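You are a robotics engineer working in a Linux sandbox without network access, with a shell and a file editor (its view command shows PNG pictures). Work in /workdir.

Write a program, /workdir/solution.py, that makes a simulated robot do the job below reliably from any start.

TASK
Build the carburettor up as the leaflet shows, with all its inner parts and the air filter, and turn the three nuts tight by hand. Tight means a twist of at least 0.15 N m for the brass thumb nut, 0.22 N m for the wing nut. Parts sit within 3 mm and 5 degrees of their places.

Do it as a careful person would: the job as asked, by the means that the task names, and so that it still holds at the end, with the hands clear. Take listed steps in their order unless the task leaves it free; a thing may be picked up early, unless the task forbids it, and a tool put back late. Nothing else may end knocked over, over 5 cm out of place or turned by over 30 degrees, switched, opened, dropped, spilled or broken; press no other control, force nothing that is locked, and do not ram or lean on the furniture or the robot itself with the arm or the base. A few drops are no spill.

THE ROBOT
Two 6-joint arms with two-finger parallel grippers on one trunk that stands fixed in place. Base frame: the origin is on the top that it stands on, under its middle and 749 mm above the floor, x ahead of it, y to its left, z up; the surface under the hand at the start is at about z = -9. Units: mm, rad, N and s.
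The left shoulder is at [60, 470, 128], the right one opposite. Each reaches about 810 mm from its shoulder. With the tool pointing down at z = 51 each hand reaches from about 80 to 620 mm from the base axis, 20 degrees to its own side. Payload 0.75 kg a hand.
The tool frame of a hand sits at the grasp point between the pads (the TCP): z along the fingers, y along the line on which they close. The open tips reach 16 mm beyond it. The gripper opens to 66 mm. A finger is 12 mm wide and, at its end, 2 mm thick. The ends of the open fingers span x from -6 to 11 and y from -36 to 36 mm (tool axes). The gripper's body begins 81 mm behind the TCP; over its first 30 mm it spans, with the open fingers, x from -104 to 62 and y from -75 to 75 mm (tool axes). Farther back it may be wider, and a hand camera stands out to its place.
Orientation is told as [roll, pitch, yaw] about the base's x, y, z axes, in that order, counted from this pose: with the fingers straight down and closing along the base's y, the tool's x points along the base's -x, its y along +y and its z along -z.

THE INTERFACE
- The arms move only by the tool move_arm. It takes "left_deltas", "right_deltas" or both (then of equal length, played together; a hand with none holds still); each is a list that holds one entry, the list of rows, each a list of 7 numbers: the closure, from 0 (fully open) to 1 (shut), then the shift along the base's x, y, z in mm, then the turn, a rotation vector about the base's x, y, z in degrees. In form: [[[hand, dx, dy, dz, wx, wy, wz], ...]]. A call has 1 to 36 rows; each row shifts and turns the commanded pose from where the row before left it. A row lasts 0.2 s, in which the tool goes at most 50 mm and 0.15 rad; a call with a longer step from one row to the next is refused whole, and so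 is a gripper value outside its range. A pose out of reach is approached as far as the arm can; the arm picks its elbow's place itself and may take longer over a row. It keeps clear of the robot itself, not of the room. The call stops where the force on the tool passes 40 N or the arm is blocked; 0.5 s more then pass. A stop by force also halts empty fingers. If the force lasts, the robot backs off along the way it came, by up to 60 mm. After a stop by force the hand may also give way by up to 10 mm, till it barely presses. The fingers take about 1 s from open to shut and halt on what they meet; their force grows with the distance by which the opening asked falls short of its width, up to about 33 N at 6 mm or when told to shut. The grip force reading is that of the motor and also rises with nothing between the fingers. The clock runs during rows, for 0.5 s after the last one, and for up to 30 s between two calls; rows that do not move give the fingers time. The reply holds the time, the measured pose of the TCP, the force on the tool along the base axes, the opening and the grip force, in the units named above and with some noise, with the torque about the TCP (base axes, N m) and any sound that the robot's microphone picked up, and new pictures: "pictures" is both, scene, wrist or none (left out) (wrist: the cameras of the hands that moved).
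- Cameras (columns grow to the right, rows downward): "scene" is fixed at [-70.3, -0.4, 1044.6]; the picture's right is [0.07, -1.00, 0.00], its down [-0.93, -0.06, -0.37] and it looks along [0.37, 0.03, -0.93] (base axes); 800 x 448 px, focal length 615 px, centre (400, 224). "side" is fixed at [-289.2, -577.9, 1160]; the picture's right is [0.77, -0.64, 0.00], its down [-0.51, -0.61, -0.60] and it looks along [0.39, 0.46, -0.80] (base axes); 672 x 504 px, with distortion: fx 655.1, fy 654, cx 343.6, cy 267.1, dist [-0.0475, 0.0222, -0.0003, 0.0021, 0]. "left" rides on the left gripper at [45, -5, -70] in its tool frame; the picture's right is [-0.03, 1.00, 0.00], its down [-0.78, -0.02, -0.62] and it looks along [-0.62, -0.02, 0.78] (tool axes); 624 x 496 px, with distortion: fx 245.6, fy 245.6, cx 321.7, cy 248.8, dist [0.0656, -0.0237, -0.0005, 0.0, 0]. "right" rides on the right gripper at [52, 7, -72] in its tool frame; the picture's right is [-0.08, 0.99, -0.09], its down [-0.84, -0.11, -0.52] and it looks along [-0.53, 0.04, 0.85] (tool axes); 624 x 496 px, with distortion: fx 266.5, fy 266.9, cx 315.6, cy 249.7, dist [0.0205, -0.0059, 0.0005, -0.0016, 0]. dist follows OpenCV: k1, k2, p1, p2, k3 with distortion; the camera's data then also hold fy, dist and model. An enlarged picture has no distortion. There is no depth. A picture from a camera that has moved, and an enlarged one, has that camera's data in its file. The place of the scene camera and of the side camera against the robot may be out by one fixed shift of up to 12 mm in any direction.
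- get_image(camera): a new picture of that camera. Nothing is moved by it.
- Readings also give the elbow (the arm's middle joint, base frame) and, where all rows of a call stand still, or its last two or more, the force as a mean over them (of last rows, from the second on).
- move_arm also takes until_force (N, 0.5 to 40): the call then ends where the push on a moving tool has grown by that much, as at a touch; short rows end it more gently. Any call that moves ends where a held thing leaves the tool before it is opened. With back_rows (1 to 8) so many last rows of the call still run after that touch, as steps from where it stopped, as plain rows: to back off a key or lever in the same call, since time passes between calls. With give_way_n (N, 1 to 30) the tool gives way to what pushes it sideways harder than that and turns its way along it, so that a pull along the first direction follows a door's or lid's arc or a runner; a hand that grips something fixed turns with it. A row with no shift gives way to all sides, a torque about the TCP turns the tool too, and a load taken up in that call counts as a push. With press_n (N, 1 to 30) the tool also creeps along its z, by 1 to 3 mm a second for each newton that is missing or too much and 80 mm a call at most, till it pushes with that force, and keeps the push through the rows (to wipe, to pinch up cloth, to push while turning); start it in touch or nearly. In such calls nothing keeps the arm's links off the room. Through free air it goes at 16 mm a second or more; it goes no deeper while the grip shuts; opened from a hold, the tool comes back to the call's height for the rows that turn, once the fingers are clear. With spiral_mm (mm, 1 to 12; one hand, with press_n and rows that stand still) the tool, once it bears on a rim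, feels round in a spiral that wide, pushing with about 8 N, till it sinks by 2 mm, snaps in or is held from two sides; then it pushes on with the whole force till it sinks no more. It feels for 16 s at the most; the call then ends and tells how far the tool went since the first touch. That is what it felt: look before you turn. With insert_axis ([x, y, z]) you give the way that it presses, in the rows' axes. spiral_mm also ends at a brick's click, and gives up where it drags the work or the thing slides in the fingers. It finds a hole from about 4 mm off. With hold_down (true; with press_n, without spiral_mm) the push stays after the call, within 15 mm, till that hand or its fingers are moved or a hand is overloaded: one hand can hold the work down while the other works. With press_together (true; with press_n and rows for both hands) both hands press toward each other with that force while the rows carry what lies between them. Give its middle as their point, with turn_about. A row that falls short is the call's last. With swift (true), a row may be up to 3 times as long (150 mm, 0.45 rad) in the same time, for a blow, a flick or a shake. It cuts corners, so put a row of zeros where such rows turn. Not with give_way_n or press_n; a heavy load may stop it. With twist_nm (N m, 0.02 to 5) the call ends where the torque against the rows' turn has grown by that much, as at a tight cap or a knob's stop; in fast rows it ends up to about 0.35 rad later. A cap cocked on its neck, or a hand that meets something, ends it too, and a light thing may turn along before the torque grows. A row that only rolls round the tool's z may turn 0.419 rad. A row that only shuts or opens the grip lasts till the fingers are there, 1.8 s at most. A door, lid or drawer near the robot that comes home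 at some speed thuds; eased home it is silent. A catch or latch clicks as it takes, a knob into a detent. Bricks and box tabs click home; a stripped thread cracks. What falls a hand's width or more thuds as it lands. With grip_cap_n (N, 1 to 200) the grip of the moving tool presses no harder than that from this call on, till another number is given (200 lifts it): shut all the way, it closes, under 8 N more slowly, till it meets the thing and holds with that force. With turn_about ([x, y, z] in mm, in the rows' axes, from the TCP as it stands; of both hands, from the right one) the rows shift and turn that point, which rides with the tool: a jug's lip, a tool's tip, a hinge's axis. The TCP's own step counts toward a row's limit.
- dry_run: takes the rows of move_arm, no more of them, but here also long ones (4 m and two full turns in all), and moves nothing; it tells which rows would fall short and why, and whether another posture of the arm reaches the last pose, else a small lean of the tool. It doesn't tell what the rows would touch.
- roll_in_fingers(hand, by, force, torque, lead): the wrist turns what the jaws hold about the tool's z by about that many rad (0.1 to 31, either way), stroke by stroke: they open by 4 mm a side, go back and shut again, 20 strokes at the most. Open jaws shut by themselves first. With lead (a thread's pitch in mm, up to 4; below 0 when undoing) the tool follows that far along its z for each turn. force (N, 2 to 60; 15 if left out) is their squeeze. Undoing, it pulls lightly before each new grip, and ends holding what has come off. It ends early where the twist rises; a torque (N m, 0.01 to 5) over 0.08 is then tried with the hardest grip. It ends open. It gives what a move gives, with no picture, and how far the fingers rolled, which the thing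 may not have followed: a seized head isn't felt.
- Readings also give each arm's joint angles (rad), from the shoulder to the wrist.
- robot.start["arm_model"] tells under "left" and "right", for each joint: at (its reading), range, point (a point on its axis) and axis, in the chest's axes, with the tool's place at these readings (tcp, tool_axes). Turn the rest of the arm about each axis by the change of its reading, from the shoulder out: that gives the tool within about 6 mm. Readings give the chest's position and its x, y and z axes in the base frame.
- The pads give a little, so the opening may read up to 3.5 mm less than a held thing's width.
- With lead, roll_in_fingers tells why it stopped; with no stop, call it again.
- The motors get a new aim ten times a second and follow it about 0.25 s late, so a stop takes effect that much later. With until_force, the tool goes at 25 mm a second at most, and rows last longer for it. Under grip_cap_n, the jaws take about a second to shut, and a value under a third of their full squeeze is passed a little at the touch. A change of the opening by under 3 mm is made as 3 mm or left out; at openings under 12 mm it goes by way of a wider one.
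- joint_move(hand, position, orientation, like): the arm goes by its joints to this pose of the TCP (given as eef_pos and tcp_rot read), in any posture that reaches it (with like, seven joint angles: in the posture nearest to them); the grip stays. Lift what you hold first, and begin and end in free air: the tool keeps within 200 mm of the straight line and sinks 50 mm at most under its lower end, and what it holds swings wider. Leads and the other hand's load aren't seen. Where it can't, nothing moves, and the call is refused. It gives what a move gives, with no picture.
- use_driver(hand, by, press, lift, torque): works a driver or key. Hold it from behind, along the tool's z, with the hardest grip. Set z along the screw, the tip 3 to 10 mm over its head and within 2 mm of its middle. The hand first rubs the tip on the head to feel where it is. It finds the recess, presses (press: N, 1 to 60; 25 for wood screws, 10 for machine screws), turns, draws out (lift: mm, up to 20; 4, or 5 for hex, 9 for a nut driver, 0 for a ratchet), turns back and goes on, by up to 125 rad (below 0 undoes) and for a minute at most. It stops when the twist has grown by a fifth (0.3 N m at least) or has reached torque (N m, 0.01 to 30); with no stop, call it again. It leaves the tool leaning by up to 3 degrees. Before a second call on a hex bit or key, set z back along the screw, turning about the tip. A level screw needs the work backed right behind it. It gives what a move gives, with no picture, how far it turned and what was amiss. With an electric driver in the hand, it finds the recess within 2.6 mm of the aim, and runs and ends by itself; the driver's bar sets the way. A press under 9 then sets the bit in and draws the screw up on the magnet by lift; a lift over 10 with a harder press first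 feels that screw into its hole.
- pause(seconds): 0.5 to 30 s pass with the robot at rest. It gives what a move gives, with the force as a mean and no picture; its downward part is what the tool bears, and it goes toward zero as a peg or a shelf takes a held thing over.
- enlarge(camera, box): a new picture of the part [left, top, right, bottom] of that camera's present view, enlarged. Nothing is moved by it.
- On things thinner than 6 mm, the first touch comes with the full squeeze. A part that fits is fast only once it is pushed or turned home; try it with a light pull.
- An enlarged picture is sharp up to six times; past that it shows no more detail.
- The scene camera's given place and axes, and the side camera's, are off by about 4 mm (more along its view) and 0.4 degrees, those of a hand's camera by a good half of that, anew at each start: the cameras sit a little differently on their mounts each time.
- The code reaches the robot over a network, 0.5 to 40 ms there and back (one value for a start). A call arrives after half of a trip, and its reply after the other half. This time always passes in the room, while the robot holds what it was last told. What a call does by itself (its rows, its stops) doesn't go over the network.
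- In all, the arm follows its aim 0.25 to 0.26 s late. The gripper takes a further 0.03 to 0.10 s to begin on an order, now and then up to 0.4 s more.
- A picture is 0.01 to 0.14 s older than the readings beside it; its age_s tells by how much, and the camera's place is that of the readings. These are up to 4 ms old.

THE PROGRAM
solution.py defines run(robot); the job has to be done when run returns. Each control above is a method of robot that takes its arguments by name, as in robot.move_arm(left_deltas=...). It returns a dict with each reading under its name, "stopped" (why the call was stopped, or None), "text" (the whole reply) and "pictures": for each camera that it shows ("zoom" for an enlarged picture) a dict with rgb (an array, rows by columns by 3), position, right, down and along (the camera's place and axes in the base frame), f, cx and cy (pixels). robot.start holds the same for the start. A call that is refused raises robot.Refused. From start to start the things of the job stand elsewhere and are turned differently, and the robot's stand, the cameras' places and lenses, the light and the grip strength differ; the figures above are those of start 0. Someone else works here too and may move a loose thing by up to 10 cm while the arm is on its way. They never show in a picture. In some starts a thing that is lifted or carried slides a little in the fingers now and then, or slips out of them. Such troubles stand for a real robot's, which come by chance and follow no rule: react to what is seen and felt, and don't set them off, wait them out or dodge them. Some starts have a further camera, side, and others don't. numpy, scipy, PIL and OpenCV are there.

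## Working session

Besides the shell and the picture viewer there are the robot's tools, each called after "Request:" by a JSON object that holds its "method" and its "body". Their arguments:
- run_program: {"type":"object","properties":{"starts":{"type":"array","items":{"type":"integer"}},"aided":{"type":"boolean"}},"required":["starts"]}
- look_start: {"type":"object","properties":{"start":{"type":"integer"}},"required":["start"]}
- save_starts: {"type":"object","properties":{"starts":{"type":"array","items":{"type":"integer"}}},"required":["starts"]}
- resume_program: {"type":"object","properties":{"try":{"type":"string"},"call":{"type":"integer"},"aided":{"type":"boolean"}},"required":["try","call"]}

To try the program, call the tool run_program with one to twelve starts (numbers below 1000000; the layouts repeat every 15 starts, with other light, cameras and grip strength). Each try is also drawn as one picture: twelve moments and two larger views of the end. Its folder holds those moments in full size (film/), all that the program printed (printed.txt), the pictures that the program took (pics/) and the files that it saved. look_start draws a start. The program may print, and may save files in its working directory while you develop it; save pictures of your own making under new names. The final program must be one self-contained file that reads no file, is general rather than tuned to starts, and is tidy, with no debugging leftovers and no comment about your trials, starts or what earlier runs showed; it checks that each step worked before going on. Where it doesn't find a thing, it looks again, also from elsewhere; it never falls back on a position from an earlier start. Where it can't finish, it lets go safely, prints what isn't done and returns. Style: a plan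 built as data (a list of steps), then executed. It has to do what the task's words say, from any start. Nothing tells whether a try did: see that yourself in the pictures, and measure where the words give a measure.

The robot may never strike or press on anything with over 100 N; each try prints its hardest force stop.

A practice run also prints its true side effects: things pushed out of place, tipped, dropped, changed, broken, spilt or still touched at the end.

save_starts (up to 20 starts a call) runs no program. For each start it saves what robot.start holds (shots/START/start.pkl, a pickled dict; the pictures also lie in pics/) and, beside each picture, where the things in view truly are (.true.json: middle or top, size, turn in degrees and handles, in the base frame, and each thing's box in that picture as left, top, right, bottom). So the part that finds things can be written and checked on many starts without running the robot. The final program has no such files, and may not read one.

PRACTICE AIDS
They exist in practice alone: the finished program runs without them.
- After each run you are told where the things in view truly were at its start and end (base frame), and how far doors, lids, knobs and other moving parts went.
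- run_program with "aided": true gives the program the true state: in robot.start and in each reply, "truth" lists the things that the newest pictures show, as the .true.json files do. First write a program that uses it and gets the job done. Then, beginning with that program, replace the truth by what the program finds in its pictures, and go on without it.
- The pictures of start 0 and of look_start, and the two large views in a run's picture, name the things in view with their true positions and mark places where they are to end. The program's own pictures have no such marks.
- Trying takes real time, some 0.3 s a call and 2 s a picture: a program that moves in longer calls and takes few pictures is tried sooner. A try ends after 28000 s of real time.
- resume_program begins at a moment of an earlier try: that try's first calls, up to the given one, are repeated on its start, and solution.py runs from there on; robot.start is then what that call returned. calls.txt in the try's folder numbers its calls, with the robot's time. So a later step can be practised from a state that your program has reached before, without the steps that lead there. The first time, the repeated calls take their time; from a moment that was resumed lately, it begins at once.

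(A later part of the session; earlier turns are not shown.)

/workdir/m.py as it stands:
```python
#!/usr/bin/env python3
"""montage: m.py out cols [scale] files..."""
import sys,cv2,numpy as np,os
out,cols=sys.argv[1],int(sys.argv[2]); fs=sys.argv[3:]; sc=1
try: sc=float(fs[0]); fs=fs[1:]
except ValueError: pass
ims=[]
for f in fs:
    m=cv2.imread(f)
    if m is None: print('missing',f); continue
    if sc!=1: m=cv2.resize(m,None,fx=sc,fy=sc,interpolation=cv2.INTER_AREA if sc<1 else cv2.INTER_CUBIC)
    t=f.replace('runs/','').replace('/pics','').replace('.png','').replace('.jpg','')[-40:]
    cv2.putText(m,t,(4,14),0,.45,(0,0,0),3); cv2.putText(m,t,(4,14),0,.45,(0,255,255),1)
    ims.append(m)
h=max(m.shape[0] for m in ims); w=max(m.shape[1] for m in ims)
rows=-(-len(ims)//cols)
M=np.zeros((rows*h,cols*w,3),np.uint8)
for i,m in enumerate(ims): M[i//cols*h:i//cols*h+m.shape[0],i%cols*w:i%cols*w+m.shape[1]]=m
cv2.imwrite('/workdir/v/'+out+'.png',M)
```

Request:
{"method": "run_program", "body": {"starts": [22,0,1,2,3,4,5,6,8,9,11,14], "aided": true}}

```text
start 22: the program ran to its end; ended at 156 s after 132 calls; force stops 0; side effects: none; picture: runs/007_start22/film.png
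truly, at the start (base frame, mm): brass emulsion tube middle [289.0, 335.0, 15.0], turned -97.0 degrees; brass emulsion tube middle [285.0, 302.0, 15.0], turned -97.0 degrees; pump spring middle [281.0, 267.0, 5.0], turned -97.0 degrees; pump plunger middle [276.0, 231.0, 7.0], turned -97.0 degrees; fuel strainer middle [237.0, 419.0, 11.0], turned -133.0 degrees; grey choke tube middle [324.0, 218.0, 8.0], turned -94.0 degrees; grey choke tube middle [336.0, 281.0, 8.0], turned -105.0 degrees; booster venturi middle [402.0, 302.0, 1.0], turned -102.0 degrees; booster venturi middle [469.0, 328.0, 1.0], turned -132.0 degrees; brass float middle [489.0, 99.0, 8.0], turned -110.0 degrees; green gasket middle [258.0, -102.0, 5.0], turned -97.0 degrees; top cover middle [228.0, -317.0, 29.0], turned -113.0 degrees; filter element middle [515.0, 222.0, 11.0], turned -103.0 degrees; filter lid middle [468.0, -75.0, 2.0], turned -78.0 degrees; brass thumb nut middle [469.0, -206.0, 3.0], turned -61.0 degrees; brass thumb nut middle [360.0, -208.0, 3.0], turned -121.0 degrees
truly, at the end (base frame, mm): brass emulsion tube middle [289.0, 335.0, 15.0], turned -97.0 degrees; brass emulsion tube middle [285.0, 302.0, 15.0], turned -97.0 degrees; pump spring middle [281.0, 267.0, 5.0], turned -97.0 degrees; pump plunger middle [276.0, 231.0, 7.0], turned -97.0 degrees; fuel strainer middle [237.0, 419.0, 11.0], turned -133.0 degrees; grey choke tube middle [324.0, 218.0, 8.0], turned -94.0 degrees; grey choke tube middle [336.0, 281.0, 8.0], turned -105.0 degrees; booster venturi middle [402.0, 302.0, 1.0], turned -102.0 degrees; booster venturi middle [469.0, 328.0, 1.0], turned -132.0 degrees; brass float middle [489.0, 99.0, 8.0], turned -110.0 degrees; green gasket middle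 [258.0, -102.0, 5.0], turned -97.0 degrees; top cover middle [228.0, -317.0, 29.0], turned -113.0 degrees; filter element middle [515.0, 222.0, 11.0], turned -103.0 degrees; filter lid middle [468.0, -75.0, 2.0], turned -78.0 degrees; brass thumb nut middle [469.0, -206.0, 3.0], turned -61.0 degrees; brass thumb nut middle [360.0, -208.0, 3.0], turned -121.0 degrees

start 0: the program ran to its end; ended at 10 s after 24 calls; force stops 0; side effects: none; picture: runs/007_start0/film.png
truly, at the start (base frame, mm): brass emulsion tube middle [250.0, 320.0, 13.0], turned -96.0 degrees; brass emulsion tube middle [246.0, 284.0, 13.0], turned -96.0 degrees; pump spring middle [242.0, 246.0, 3.0], turned -96.0 degrees; pump plunger middle [239.0, 209.0, 5.0], turned -96.0 degrees; fuel strainer middle [256.0, 412.0, 9.0], turned -95.0 degrees; grey choke tube middle [326.0, 205.0, 6.0], turned -94.0 degrees; grey choke tube middle [323.0, 267.0, 6.0], turned -100.0 degrees; booster venturi middle [333.0, 342.0, -2.0], turned -91.0 degrees; booster venturi middle [368.0, 430.0, -2.0], turned -94.0 degrees; brass float middle [421.0, 176.0, 6.0], turned -69.0 degrees; green gasket middle [228.0, -121.0, 2.0], turned -96.0 degrees; top cover middle [166.0, -316.0, 28.0], turned -118.0 degrees; filter element middle [445.0, 308.0, 10.0], turned -109.0 degrees; filter lid middle [408.0, -123.0, -1.0], turned -79.0 degrees; brass thumb nut middle [423.0, -258.0, 0.0], turned -90.0 degrees; brass thumb nut middle [378.0, -329.0, 0.0], turned -124.0 degrees
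truly, at the end (base frame, mm): brass emulsion tube middle [250.0, 320.0, 13.0], turned -96.0 degrees; brass emulsion tube middle [246.0, 284.0, 13.0], turned -96.0 degrees; pump spring middle [242.0, 246.0, 3.0], turned -96.0 degrees; pump plunger middle [239.0, 209.0, 5.0], turned -96.0 degrees; fuel strainer middle [256.0, 412.0, 9.0], turned -95.0 degrees; grey choke tube middle [326.0, 205.0, 6.0], turned -94.0 degrees; grey choke tube middle [323.0, 267.0, 6.0], turned -100.0 degrees; booster venturi middle [333.0, 342.0, -2.0], turned -91.0 degrees; booster venturi middle [368.0, 430.0, -2.0], turned -94.0 degrees; brass float middle [421.0, 176.0, 6.0], turned -69.0 degrees; green gasket middle [228.0, -121.0, 2.0], turned -96.0 degrees; top cover middle [166.0, -316.0, 28.0], turned -118.0 degrees; filter element middle [445.0, 308.0, 10.0], turned -109.0 degrees; filter lid middle [408.0, -123.0, -1.0], turned -79.0 degrees; brass thumb nut middle [423.0, -258.0, 0.0], turned -90.0 degrees; brass thumb nut middle [378.0, -329.0, 0.0], turned -124.0 degrees

start 1: the program ran to its end; ended at 8 s after 24 calls; force stops 0; side effects: none; picture: runs/007_start1/film.png
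truly, at the start (base frame, mm): brass emulsion tube middle [216.0, 371.0, 14.0], turned -103.0 degrees; brass emulsion tube middle [208.0, 338.0, 14.0], turned -103.0 degrees; pump spring middle [200.0, 304.0, 4.0], turned -103.0 degrees; pump plunger middle [192.0, 270.0, 7.0], turned -103.0 degrees; fuel strainer middle [140.0, 368.0, 10.0], turned -88.0 degrees; grey choke tube middle [122.0, 164.0, 7.0], turned -102.0 degrees; grey choke tube middle [140.0, 305.0, 7.0], turned -79.0 degrees; booster venturi middle [287.0, 381.0, 0.0], turned -105.0 degrees; booster venturi middle [306.0, 466.0, 0.0], turned -92.0 degrees; brass float middle [380.0, 223.0, 8.0], turned -119.0 degrees; green gasket middle [150.0, -63.0, 5.0], turned -111.0 degrees; top cover middle [50.0, -249.0, 29.0], turned -110.0 degrees; filter element middle [389.0, 387.0, 11.0], turned -94.0 degrees; filter lid middle [281.0, -81.0, 1.0], turned -108.0 degrees; brass thumb nut middle [384.0, -154.0, 2.0], turned -142.0 degrees; brass thumb nut middle [352.0, -250.0, 2.0], turned -86.0 degrees
truly, at the end (base frame, mm): brass emulsion tube middle [216.0, 371.0, 14.0], turned -103.0 degrees; brass emulsion tube middle [208.0, 338.0, 14.0], turned -103.0 degrees; pump spring middle [200.0, 304.0, 4.0], turned -103.0 degrees; pump plunger middle [192.0, 270.0, 7.0], turned -103.0 degrees; fuel strainer middle [140.0, 368.0, 10.0], turned -88.0 degrees; grey choke tube middle [122.0, 164.0, 7.0], turned -102.0 degrees; grey choke tube middle [140.0, 305.0, 7.0], turned -79.0 degrees; booster venturi middle [287.0, 381.0, 0.0], turned -105.0 degrees; booster venturi middle [306.0, 466.0, 0.0], turned -92.0 degrees; brass float middle [380.0, 223.0, 8.0], turned -119.0 degrees; green gasket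 middle [150.0, -63.0, 5.0], turned -111.0 degrees; top cover middle [50.0, -249.0, 29.0], turned -110.0 degrees; filter element middle [389.0, 387.0, 11.0], turned -94.0 degrees; filter lid middle [281.0, -81.0, 1.0], turned -108.0 degrees; brass thumb nut middle [384.0, -154.0, 2.0], turned -142.0 degrees; brass thumb nut middle [352.0, -250.0, 2.0], turned -86.0 degrees

start 2: the program ran to its end; ended at 8 s after 24 calls; force stops 0; side effects: none; picture: runs/007_start2/film.png
truly, at the start (base frame, mm): brass emulsion tube middle [220.0, 359.0, 14.0], turned -100.0 degrees; brass emulsion tube middle [214.0, 325.0, 14.0], turned -100.0 degrees; pump spring middle [207.0, 289.0, 4.0], turned -100.0 degrees; pump plunger middle [200.0, 253.0, 7.0], turned -100.0 degrees; fuel strainer middle [221.0, 472.0, 10.0], turned -136.0 degrees; grey choke tube middle [254.0, 222.0, 7.0], turned -98.0 degrees; grey choke tube middle [286.0, 272.0, 7.0], turned -90.0 degrees; booster venturi middle [310.0, 343.0, 0.0], turned -85.0 degrees; booster venturi middle [308.0, 435.0, 0.0], turned -104.0 degrees; brass float middle [383.0, 182.0, 8.0], turned -88.0 degrees; green gasket middle [163.0, -77.0, 4.0], turned -100.0 degrees; top cover middle [82.0, -254.0, 29.0], turned -91.0 degrees; filter element middle [411.0, 329.0, 11.0], turned -96.0 degrees; filter lid middle [337.0, -78.0, 1.0], turned -118.0 degrees; brass thumb nut middle [211.0, -233.0, 2.0], turned -85.0 degrees; brass thumb nut middle [394.0, -224.0, 2.0], turned -80.0 degrees
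truly, at the end (base frame, mm): brass emulsion tube middle [220.0, 359.0, 14.0], turned -100.0 degrees; brass emulsion tube middle [214.0, 325.0, 14.0], turned -100.0 degrees; pump spring middle [207.0, 289.0, 4.0], turned -100.0 degrees; pump plunger middle [200.0, 253.0, 7.0], turned -100.0 degrees; fuel strainer middle [221.0, 472.0, 10.0], turned -136.0 degrees; grey choke tube middle [254.0, 222.0, 7.0], turned -98.0 degrees; grey choke tube middle [286.0, 272.0, 7.0], turned -90.0 degrees; booster venturi middle [310.0, 343.0, 0.0], turned -85.0 degrees; booster venturi middle [308.0, 435.0, 0.0], turned -104.0 degrees; brass float middle [383.0, 182.0, 8.0], turned -88.0 degrees; green gasket middle [163.0, -77.0, 4.0], turned -100.0 degrees; top cover middle [82.0, -254.0, 29.0], turned -91.0 degrees; filter element middle [411.0, 329.0, 11.0], turned -96.0 degrees; filter lid middle [337.0, -78.0, 1.0], turned -118.0 degrees; brass thumb nut middle [211.0, -233.0, 2.0], turned -85.0 degrees; brass thumb nut middle [394.0, -224.0, 2.0], turned -80.0 degrees

start 3: the program ran to its end; ended at 10 s after 24 calls; force stops 0; side effects: none; picture: runs/007_start3/film.png
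truly, at the start (base frame, mm): brass emulsion tube middle [201.0, 261.0, 20.0], turned -84.0 degrees; brass emulsion tube middle [204.0, 227.0, 20.0], turned -84.0 degrees; pump spring middle [208.0, 191.0, 10.0], turned -101.0 degrees; pump plunger middle [213.0, 155.0, 12.0], turned -84.0 degrees; fuel strainer middle [149.0, 222.0, 16.0], turned -109.0 degrees; grey choke tube middle [183.0, 60.0, 13.0], turned -77.0 degrees; grey choke tube middle [288.0, 159.0, 13.0], turned -99.0 degrees; booster venturi middle [134.0, 282.0, 6.0], turned -62.0 degrees; booster venturi middle [312.0, 319.0, 6.0], turned -57.0 degrees; brass float middle [369.0, 57.0, 13.0], turned -91.0 degrees; green gasket middle [273.0, -172.0, 10.0], turned -84.0 degrees; top cover middle [225.0, -381.0, 35.0], turned -100.0 degrees; filter element middle [446.0, 262.0, 17.0], turned -94.0 degrees; filter lid middle [461.0, -137.0, 7.0], turned -113.0 degrees; brass thumb nut middle [343.0, -318.0, 8.0], turned -87.0 degrees; brass thumb nut middle [475.0, -304.0, 8.0], turned -64.0 degrees
truly, at the end (base frame, mm): brass emulsion tube middle [201.0, 261.0, 20.0], turned -84.0 degrees; brass emulsion tube middle [204.0, 227.0, 20.0], turned -84.0 degrees; pump spring middle [208.0, 191.0, 10.0], turned -101.0 degrees; pump plunger middle [213.0, 155.0, 12.0], turned -84.0 degrees; fuel strainer middle [149.0, 222.0, 16.0], turned -109.0 degrees; grey choke tube middle [183.0, 60.0, 13.0], turned -77.0 degrees; grey choke tube middle [288.0, 159.0, 13.0], turned -99.0 degrees; booster venturi middle [134.0, 282.0, 6.0], turned -62.0 degrees; booster venturi middle [312.0, 319.0, 6.0], turned -57.0 degrees; brass float middle [369.0, 57.0, 13.0], turned -91.0 degrees; green gasket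 middle [273.0, -172.0, 10.0], turned -84.0 degrees; top cover middle [225.0, -381.0, 35.0], turned -100.0 degrees; filter element middle [446.0, 262.0, 17.0], turned -94.0 degrees; filter lid middle [461.0, -137.0, 7.0], turned -113.0 degrees; brass thumb nut middle [343.0, -318.0, 8.0], turned -87.0 degrees; brass thumb nut middle [475.0, -304.0, 8.0], turned -64.0 degrees

start 4: the program ran to its end; ended at 7 s after 24 calls; force stops 0; side effects: none; picture: runs/007_start4/film.png
truly, at the start (base frame, mm): brass emulsion tube middle [245.0, 323.0, 21.0], turned -95.0 degrees; brass emulsion tube middle [242.0, 289.0, 21.0], turned -95.0 degrees; pump spring middle [239.0, 252.0, 11.0], turned -95.0 degrees; pump plunger middle [237.0, 216.0, 13.0], turned -95.0 degrees; fuel strainer middle [146.0, 337.0, 16.0], turned -116.0 degrees; grey choke tube middle [298.0, 217.0, 14.0], turned -82.0 degrees; grey choke tube middle [172.0, 246.0, 14.0], turned -132.0 degrees; booster venturi middle [306.0, 342.0, 6.0], turned -81.0 degrees; booster venturi middle [419.0, 412.0, 6.0], turned -89.0 degrees; brass float middle [376.0, 162.0, 14.0], turned -79.0 degrees; green gasket middle [140.0, -95.0, 6.0], turned -102.0 degrees; top cover middle [212.0, -324.0, 36.0], turned -91.0 degrees; filter element middle [418.0, 310.0, 17.0], turned -90.0 degrees; filter lid middle [418.0, -15.0, 7.0], turned -106.0 degrees; brass thumb nut middle [318.0, -151.0, 8.0], turned -134.0 degrees; brass thumb nut middle [457.0, -186.0, 8.0], turned -79.0 degrees
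truly, at the end (base frame, mm): brass emulsion tube middle [245.0, 323.0, 21.0], turned -95.0 degrees; brass emulsion tube middle [242.0, 289.0, 21.0], turned -95.0 degrees; pump spring middle [239.0, 252.0, 11.0], turned -95.0 degrees; pump plunger middle [237.0, 216.0, 13.0], turned -95.0 degrees; fuel strainer middle [146.0, 337.0, 16.0], turned -116.0 degrees; grey choke tube middle [298.0, 217.0, 14.0], turned -82.0 degrees; grey choke tube middle [172.0, 246.0, 14.0], turned -132.0 degrees; booster venturi middle [306.0, 342.0, 6.0], turned -81.0 degrees; booster venturi middle [419.0, 412.0, 6.0], turned -89.0 degrees; brass float middle [376.0, 162.0, 14.0], turned -79.0 degrees; green gasket middle [140.0, -95.0, 6.0], turned -102.0 degrees; top cover middle [212.0, -324.0, 36.0], turned -91.0 degrees; filter element middle [418.0, 310.0, 17.0], turned -90.0 degrees; filter lid middle [418.0, -15.0, 7.0], turned -106.0 degrees; brass thumb nut middle [318.0, -151.0, 8.0], turned -134.0 degrees; brass thumb nut middle [457.0, -186.0, 8.0], turned -79.0 degrees

start 5: the program ran to its end; ended at 8 s after 24 calls; force stops 0; side effects: none; picture: runs/007_start5/film.png
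truly, at the start (base frame, mm): brass emulsion tube middle [257.0, 306.0, 20.0], turned -97.0 degrees; brass emulsion tube middle [253.0, 273.0, 20.0], turned -97.0 degrees; pump spring middle [249.0, 237.0, 10.0], turned -97.0 degrees; pump plunger middle [244.0, 202.0, 12.0], turned -97.0 degrees; fuel strainer middle [148.0, 377.0, 15.0], turned -124.0 degrees; grey choke tube middle [379.0, 66.0, 13.0], turned -69.0 degrees; grey choke tube middle [301.0, 188.0, 13.0], turned -82.0 degrees; booster venturi middle [310.0, 328.0, 6.0], turned -97.0 degrees; booster venturi middle [190.0, 352.0, 6.0], turned -100.0 degrees; brass float middle [402.0, 159.0, 13.0], turned -76.0 degrees; green gasket middle [227.0, -131.0, 10.0], turned -99.0 degrees; top cover middle [199.0, -334.0, 34.0], turned -80.0 degrees; filter element middle [411.0, 278.0, 16.0], turned -97.0 degrees; filter lid middle [370.0, -124.0, 6.0], turned -99.0 degrees; brass thumb nut middle [418.0, -222.0, 7.0], turned -83.0 degrees; brass thumb nut middle [337.0, -317.0, 7.0], turned -117.0 degrees
truly, at the end (base frame, mm): brass emulsion tube middle [257.0, 306.0, 20.0], turned -97.0 degrees; brass emulsion tube middle [253.0, 273.0, 20.0], turned -97.0 degrees; pump spring middle [249.0, 237.0, 10.0], turned -97.0 degrees; pump plunger middle [244.0, 202.0, 12.0], turned -97.0 degrees; fuel strainer middle [148.0, 377.0, 15.0], turned -124.0 degrees; grey choke tube middle [379.0, 66.0, 13.0], turned -69.0 degrees; grey choke tube middle [301.0, 188.0, 13.0], turned -82.0 degrees; booster venturi middle [310.0, 328.0, 6.0], turned -97.0 degrees; booster venturi middle [190.0, 352.0, 6.0], turned -100.0 degrees; brass float middle [402.0, 159.0, 13.0], turned -76.0 degrees; green gasket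 middle [227.0, -131.0, 10.0], turned -99.0 degrees; top cover middle [199.0, -334.0, 34.0], turned -80.0 degrees; filter element middle [411.0, 278.0, 16.0], turned -97.0 degrees; filter lid middle [370.0, -124.0, 6.0], turned -99.0 degrees; brass thumb nut middle [418.0, -222.0, 7.0], turned -83.0 degrees; brass thumb nut middle [337.0, -317.0, 7.0], turned -117.0 degrees

start 6: the program ran to its end; ended at 9 s after 24 calls; force stops 0; side effects: none; picture: runs/007_start6/film.png
truly, at the start (base frame, mm): brass emulsion tube middle [246.0, 312.0, 13.0], turned -94.0 degrees; brass emulsion tube middle [244.0, 279.0, 13.0], turned -94.0 degrees; pump spring middle [242.0, 243.0, 4.0], turned -94.0 degrees; pump plunger middle [239.0, 208.0, 6.0], turned -94.0 degrees; fuel strainer middle [203.0, 340.0, 9.0], turned -106.0 degrees; grey choke tube middle [297.0, 194.0, 6.0], turned -110.0 degrees; grey choke tube middle [424.0, 127.0, 6.0], turned -106.0 degrees; booster venturi middle [308.0, 328.0, -1.0], turned -69.0 degrees; booster venturi middle [341.0, 393.0, -1.0], turned -84.0 degrees; brass float middle [367.0, 202.0, 7.0], turned -102.0 degrees; green gasket middle [241.0, -125.0, 4.0], turned -94.0 degrees; top cover middle [182.0, -286.0, 28.0], turned -86.0 degrees; filter element middle [449.0, 338.0, 10.0], turned -123.0 degrees; filter lid middle [388.0, -100.0, 0.0], turned -90.0 degrees; brass thumb nut middle [296.0, -262.0, 1.0], turned -86.0 degrees; brass thumb nut middle [328.0, -331.0, 1.0], turned -110.0 degrees
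truly, at the end (base frame, mm): brass emulsion tube middle [246.0, 312.0, 13.0], turned -94.0 degrees; brass emulsion tube middle [244.0, 279.0, 13.0], turned -94.0 degrees; pump spring middle [242.0, 243.0, 4.0], turned -94.0 degrees; pump plunger middle [239.0, 208.0, 6.0], turned -94.0 degrees; fuel strainer middle [203.0, 340.0, 9.0], turned -106.0 degrees; grey choke tube middle [297.0, 194.0, 6.0], turned -110.0 degrees; grey choke tube middle [424.0, 127.0, 6.0], turned -106.0 degrees; booster venturi middle [308.0, 328.0, -1.0], turned -69.0 degrees; booster venturi middle [341.0, 393.0, -1.0], turned -84.0 degrees; brass float middle [367.0, 202.0, 7.0], turned -102.0 degrees; green gasket middle [241.0, -125.0, 4.0], turned -94.0 degrees; top cover middle [182.0, -286.0, 28.0], turned -86.0 degrees; filter element middle [449.0, 338.0, 10.0], turned -123.0 degrees; filter lid middle [388.0, -100.0, 0.0], turned -90.0 degrees; brass thumb nut middle [296.0, -262.0, 1.0], turned -86.0 degrees; brass thumb nut middle [328.0, -331.0, 1.0], turned -110.0 degrees

start 8: the program ran to its end; ended at 8 s after 24 calls; force stops 0; side effects: none; picture: runs/007_start8/film.png
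truly, at the start (base frame, mm): brass emulsion tube middle [213.0, 313.0, 14.0], turned -90.0 degrees; brass emulsion tube middle [213.0, 279.0, 14.0], turned -90.0 degrees; pump spring middle [214.0, 243.0, 4.0], turned -90.0 degrees; pump plunger middle [214.0, 207.0, 6.0], turned -90.0 degrees; fuel strainer middle [92.0, 273.0, 10.0], turned -121.0 degrees; grey choke tube middle [370.0, 113.0, 7.0], turned -69.0 degrees; grey choke tube middle [168.0, 152.0, 7.0], turned -71.0 degrees; booster venturi middle [268.0, 340.0, 0.0], turned -89.0 degrees; booster venturi middle [298.0, 427.0, 0.0], turned -88.0 degrees; brass float middle [398.0, 217.0, 7.0], turned -60.0 degrees; green gasket middle [240.0, -125.0, 4.0], turned -90.0 degrees; top cover middle [198.0, -305.0, 29.0], turned -56.0 degrees; filter element middle [410.0, 362.0, 11.0], turned -125.0 degrees; filter lid middle [433.0, -88.0, 1.0], turned -83.0 degrees; brass thumb nut middle [335.0, -178.0, 2.0], turned -82.0 degrees; brass thumb nut middle [364.0, -217.0, 2.0], turned -70.0 degrees
truly, at the end (base frame, mm): brass emulsion tube middle [213.0, 313.0, 14.0], turned -90.0 degrees; brass emulsion tube middle [213.0, 279.0, 14.0], turned -90.0 degrees; pump spring middle [214.0, 243.0, 4.0], turned -90.0 degrees; pump plunger middle [214.0, 207.0, 6.0], turned -90.0 degrees; fuel strainer middle [92.0, 273.0, 10.0], turned -121.0 degrees; grey choke tube middle [370.0, 113.0, 7.0], turned -69.0 degrees; grey choke tube middle [168.0, 152.0, 7.0], turned -71.0 degrees; booster venturi middle [268.0, 340.0, 0.0], turned -89.0 degrees; booster venturi middle [298.0, 427.0, 0.0], turned -88.0 degrees; brass float middle [398.0, 217.0, 7.0], turned -60.0 degrees; green gasket middle [240.0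, -125.0, 4.0], turned -90.0 degrees; top cover middle [198.0, -305.0, 29.0], turned -56.0 degrees; filter element middle [410.0, 362.0, 11.0], turned -125.0 degrees; filter lid middle [433.0, -88.0, 1.0], turned -83.0 degrees; brass thumb nut middle [335.0, -178.0, 2.0], turned -82.0 degrees; brass thumb nut middle [364.0, -217.0, 2.0], turned -70.0 degrees

start 9: the program ran to its end; ended at 8 s after 24 calls; force stops 0; side effects: none; picture: runs/007_start9/film.png
truly, at the start (base frame, mm): brass emulsion tube middle [257.0, 283.0, 20.0], turned -96.0 degrees; brass emulsion tube middle [254.0, 248.0, 20.0], turned -96.0 degrees; pump spring middle [249.0, 211.0, 10.0], turned -96.0 degrees; pump plunger middle [245.0, 174.0, 12.0], turned -96.0 degrees; fuel strainer middle [249.0, 394.0, 16.0], turned -62.0 degrees; grey choke tube middle [392.0, 45.0, 13.0], turned -86.0 degrees; grey choke tube middle [306.0, 151.0, 13.0], turned -112.0 degrees; booster venturi middle [324.0, 257.0, 6.0], turned -87.0 degrees; booster venturi middle [339.0, 391.0, 6.0], turned -92.0 degrees; brass float middle [417.0, 150.0, 13.0], turned -70.0 degrees; green gasket middle [200.0, -154.0, 10.0], turned -99.0 degrees; top cover middle [219.0, -353.0, 35.0], turned -74.0 degrees; filter element middle [424.0, 271.0, 17.0], turned -97.0 degrees; filter lid middle [370.0, -166.0, 7.0], turned -89.0 degrees; brass thumb nut middle [406.0, -285.0, 8.0], turned -104.0 degrees; brass thumb nut middle [471.0, -279.0, 8.0], turned -104.0 degrees
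truly, at the end (base frame, mm): brass emulsion tube middle [257.0, 283.0, 20.0], turned -96.0 degrees; brass emulsion tube middle [254.0, 248.0, 20.0], turned -96.0 degrees; pump spring middle [249.0, 211.0, 10.0], turned -96.0 degrees; pump plunger middle [245.0, 174.0, 12.0], turned -96.0 degrees; fuel strainer middle [249.0, 394.0, 16.0], turned -62.0 degrees; grey choke tube middle [392.0, 45.0, 13.0], turned -86.0 degrees; grey choke tube middle [306.0, 151.0, 13.0], turned -112.0 degrees; booster venturi middle [324.0, 257.0, 6.0], turned -87.0 degrees; booster venturi middle [339.0, 391.0, 6.0], turned -92.0 degrees; brass float middle [417.0, 150.0, 13.0], turned -70.0 degrees; green gasket middle [200.0, -154.0, 10.0], turned -99.0 degrees; top cover middle [219.0, -353.0, 35.0], turned -74.0 degrees; filter element middle [424.0, 271.0, 17.0], turned -97.0 degrees; filter lid middle [370.0, -166.0, 7.0], turned -89.0 degrees; brass thumb nut middle [406.0, -285.0, 8.0], turned -104.0 degrees; brass thumb nut middle [471.0, -279.0, 8.0], turned -104.0 degrees

start 11: the program ran to its end; ended at 10 s after 24 calls; force stops 0; side effects: none; picture: runs/007_start11/film.png
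truly, at the start (base frame, mm): brass emulsion tube middle [193.0, 238.0, 15.0], turned -84.0 degrees; brass emulsion tube middle [196.0, 204.0, 15.0], turned -84.0 degrees; pump spring middle [200.0, 167.0, 5.0], turned -84.0 degrees; pump plunger middle [204.0, 130.0, 7.0], turned -84.0 degrees; fuel strainer middle [93.0, 240.0, 11.0], turned -52.0 degrees; grey choke tube middle [401.0, 11.0, 8.0], turned -75.0 degrees; grey choke tube middle [251.0, 164.0, 8.0], turned -80.0 degrees; booster venturi middle [274.0, 243.0, 1.0], turned -79.0 degrees; booster venturi middle [229.0, 315.0, 1.0], turned -94.0 degrees; brass float middle [365.0, 111.0, 8.0], turned -96.0 degrees; green gasket middle [263.0, -196.0, 5.0], turned -84.0 degrees; top cover middle [247.0, -377.0, 30.0], turned -118.0 degrees; filter element middle [387.0, 259.0, 12.0], turned -92.0 degrees; filter lid middle [444.0, -144.0, 2.0], turned -80.0 degrees; brass thumb nut middle [415.0, -251.0, 2.0], turned -66.0 degrees; brass thumb nut middle [419.0, -334.0, 2.0], turned -52.0 degrees
truly, at the end (base frame, mm): brass emulsion tube middle [193.0, 238.0, 15.0], turned -84.0 degrees; brass emulsion tube middle [196.0, 204.0, 15.0], turned -84.0 degrees; pump spring middle [200.0, 167.0, 5.0], turned -84.0 degrees; pump plunger middle [204.0, 130.0, 7.0], turned -84.0 degrees; fuel strainer middle [93.0, 240.0, 11.0], turned -52.0 degrees; grey choke tube middle [401.0, 11.0, 8.0], turned -75.0 degrees; grey choke tube middle [251.0, 164.0, 8.0], turned -80.0 degrees; booster venturi middle [274.0, 243.0, 1.0], turned -79.0 degrees; booster venturi middle [229.0, 315.0, 1.0], turned -94.0 degrees; brass float middle [365.0, 111.0, 8.0], turned -96.0 degrees; green gasket middle [263.0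, -196.0, 5.0], turned -84.0 degrees; top cover middle [247.0, -377.0, 30.0], turned -118.0 degrees; filter element middle [387.0, 259.0, 12.0], turned -92.0 degrees; filter lid middle [444.0, -144.0, 2.0], turned -80.0 degrees; brass thumb nut middle [415.0, -251.0, 2.0], turned -66.0 degrees; brass thumb nut middle [419.0, -334.0, 2.0], turned -52.0 degrees

start 14: the program ran to its end; ended at 8 s after 24 calls; force stops 0; side effects: none; picture: runs/007_start14/film.png
truly, at the start (base frame, mm): brass emulsion tube middle [271.0, 396.0, 16.0], turned -129.0 degrees; brass emulsion tube middle [249.0, 369.0, 16.0], turned -129.0 degrees; pump spring middle [226.0, 340.0, 6.0], turned -129.0 degrees; pump plunger middle [203.0, 311.0, 9.0], turned -129.0 degrees; fuel strainer middle [176.0, 443.0, 12.0], turned -156.0 degrees; grey choke tube middle [131.0, 267.0, 9.0], turned -152.0 degrees; grey choke tube middle [285.0, 276.0, 9.0], turned -125.0 degrees; booster venturi middle [355.0, 350.0, 2.0], turned -148.0 degrees; booster venturi middle [407.0, 404.0, 2.0], turned -94.0 degrees; brass float middle [309.0, 195.0, 9.0], turned -151.0 degrees; green gasket middle [-75.0, 126.0, -5.0], turned -136.0 degrees; top cover middle [-91.0, -108.0, 31.0], turned -137.0 degrees; filter element middle [458.0, 253.0, 13.0], turned -129.0 degrees; filter lid middle [166.0, -24.0, 3.0], turned -98.0 degrees; brass thumb nut middle [163.0, -176.0, 4.0], turned -136.0 degrees; brass thumb nut middle [89.0, -175.0, 4.0], turned -124.0 degrees
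truly, at the end (base frame, mm): brass emulsion tube middle [271.0, 396.0, 16.0], turned -129.0 degrees; brass emulsion tube middle [249.0, 369.0, 16.0], turned -129.0 degrees; pump spring middle [226.0, 340.0, 6.0], turned -129.0 degrees; pump plunger middle [203.0, 311.0, 9.0], turned -129.0 degrees; fuel strainer middle [176.0, 443.0, 12.0], turned -156.0 degrees; grey choke tube middle [131.0, 267.0, 9.0], turned -152.0 degrees; grey choke tube middle [285.0, 276.0, 9.0], turned -125.0 degrees; booster venturi middle [355.0, 350.0, 2.0], turned -148.0 degrees; booster venturi middle [407.0, 404.0, 2.0], turned -94.0 degrees; brass float middle [309.0, 195.0, 9.0], turned -151.0 degrees; green gasket middle [-75.0, 126.0, -5.0], turned -136.0 degrees; top cover middle [-91.0, -108.0, 31.0], turned -137.0 degrees; filter element middle [458.0, 253.0, 13.0], turned -129.0 degrees; filter lid middle [166.0, -24.0, 3.0], turned -98.0 degrees; brass thumb nut middle [163.0, -176.0, 4.0], turned -136.0 degrees; brass thumb nut middle [89.0, -175.0, 4.0], turned -124.0 degrees
```

```bash
cd /workdir && ls runs/007_start22 | tail -32 | tr '\n' ' '; ./m.py a 4 0.75 runs/007_start*/p*leaf.png; R=runs/007_start22; ./m.py b 4 0.75 $R/*wing.png $R/*cover.png $R/*float.png $R/*body.png $R/*lid.png $R/*nut.png $R/*venturi.png
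```

```text
p016_side_tile.png p017_side_tile.png p018_side_tile.png p019_side_tile.png p020_side_tile.png p021_side_tile.png p022_side_tile.png p023_side_tile.png p027_left_emulsion.png p033_left_plunger.png p039_left_strainer.png p045_left_venturi.png p051_left_float.png p055_left_float.png p061_right_gasket.png p067_right_cover.png p071_right_cover.png p077_left_element.png p083_right_lid.png p089_right_nut.png p095_left_wing.png p099_left_wing.png p103_left_wing.png p107_left_wing.png p111_left_wing.png p117_left_body.png p121_left_body.png p125_left_body.png p129_left_body.png pics printed.txt solution.py 
```

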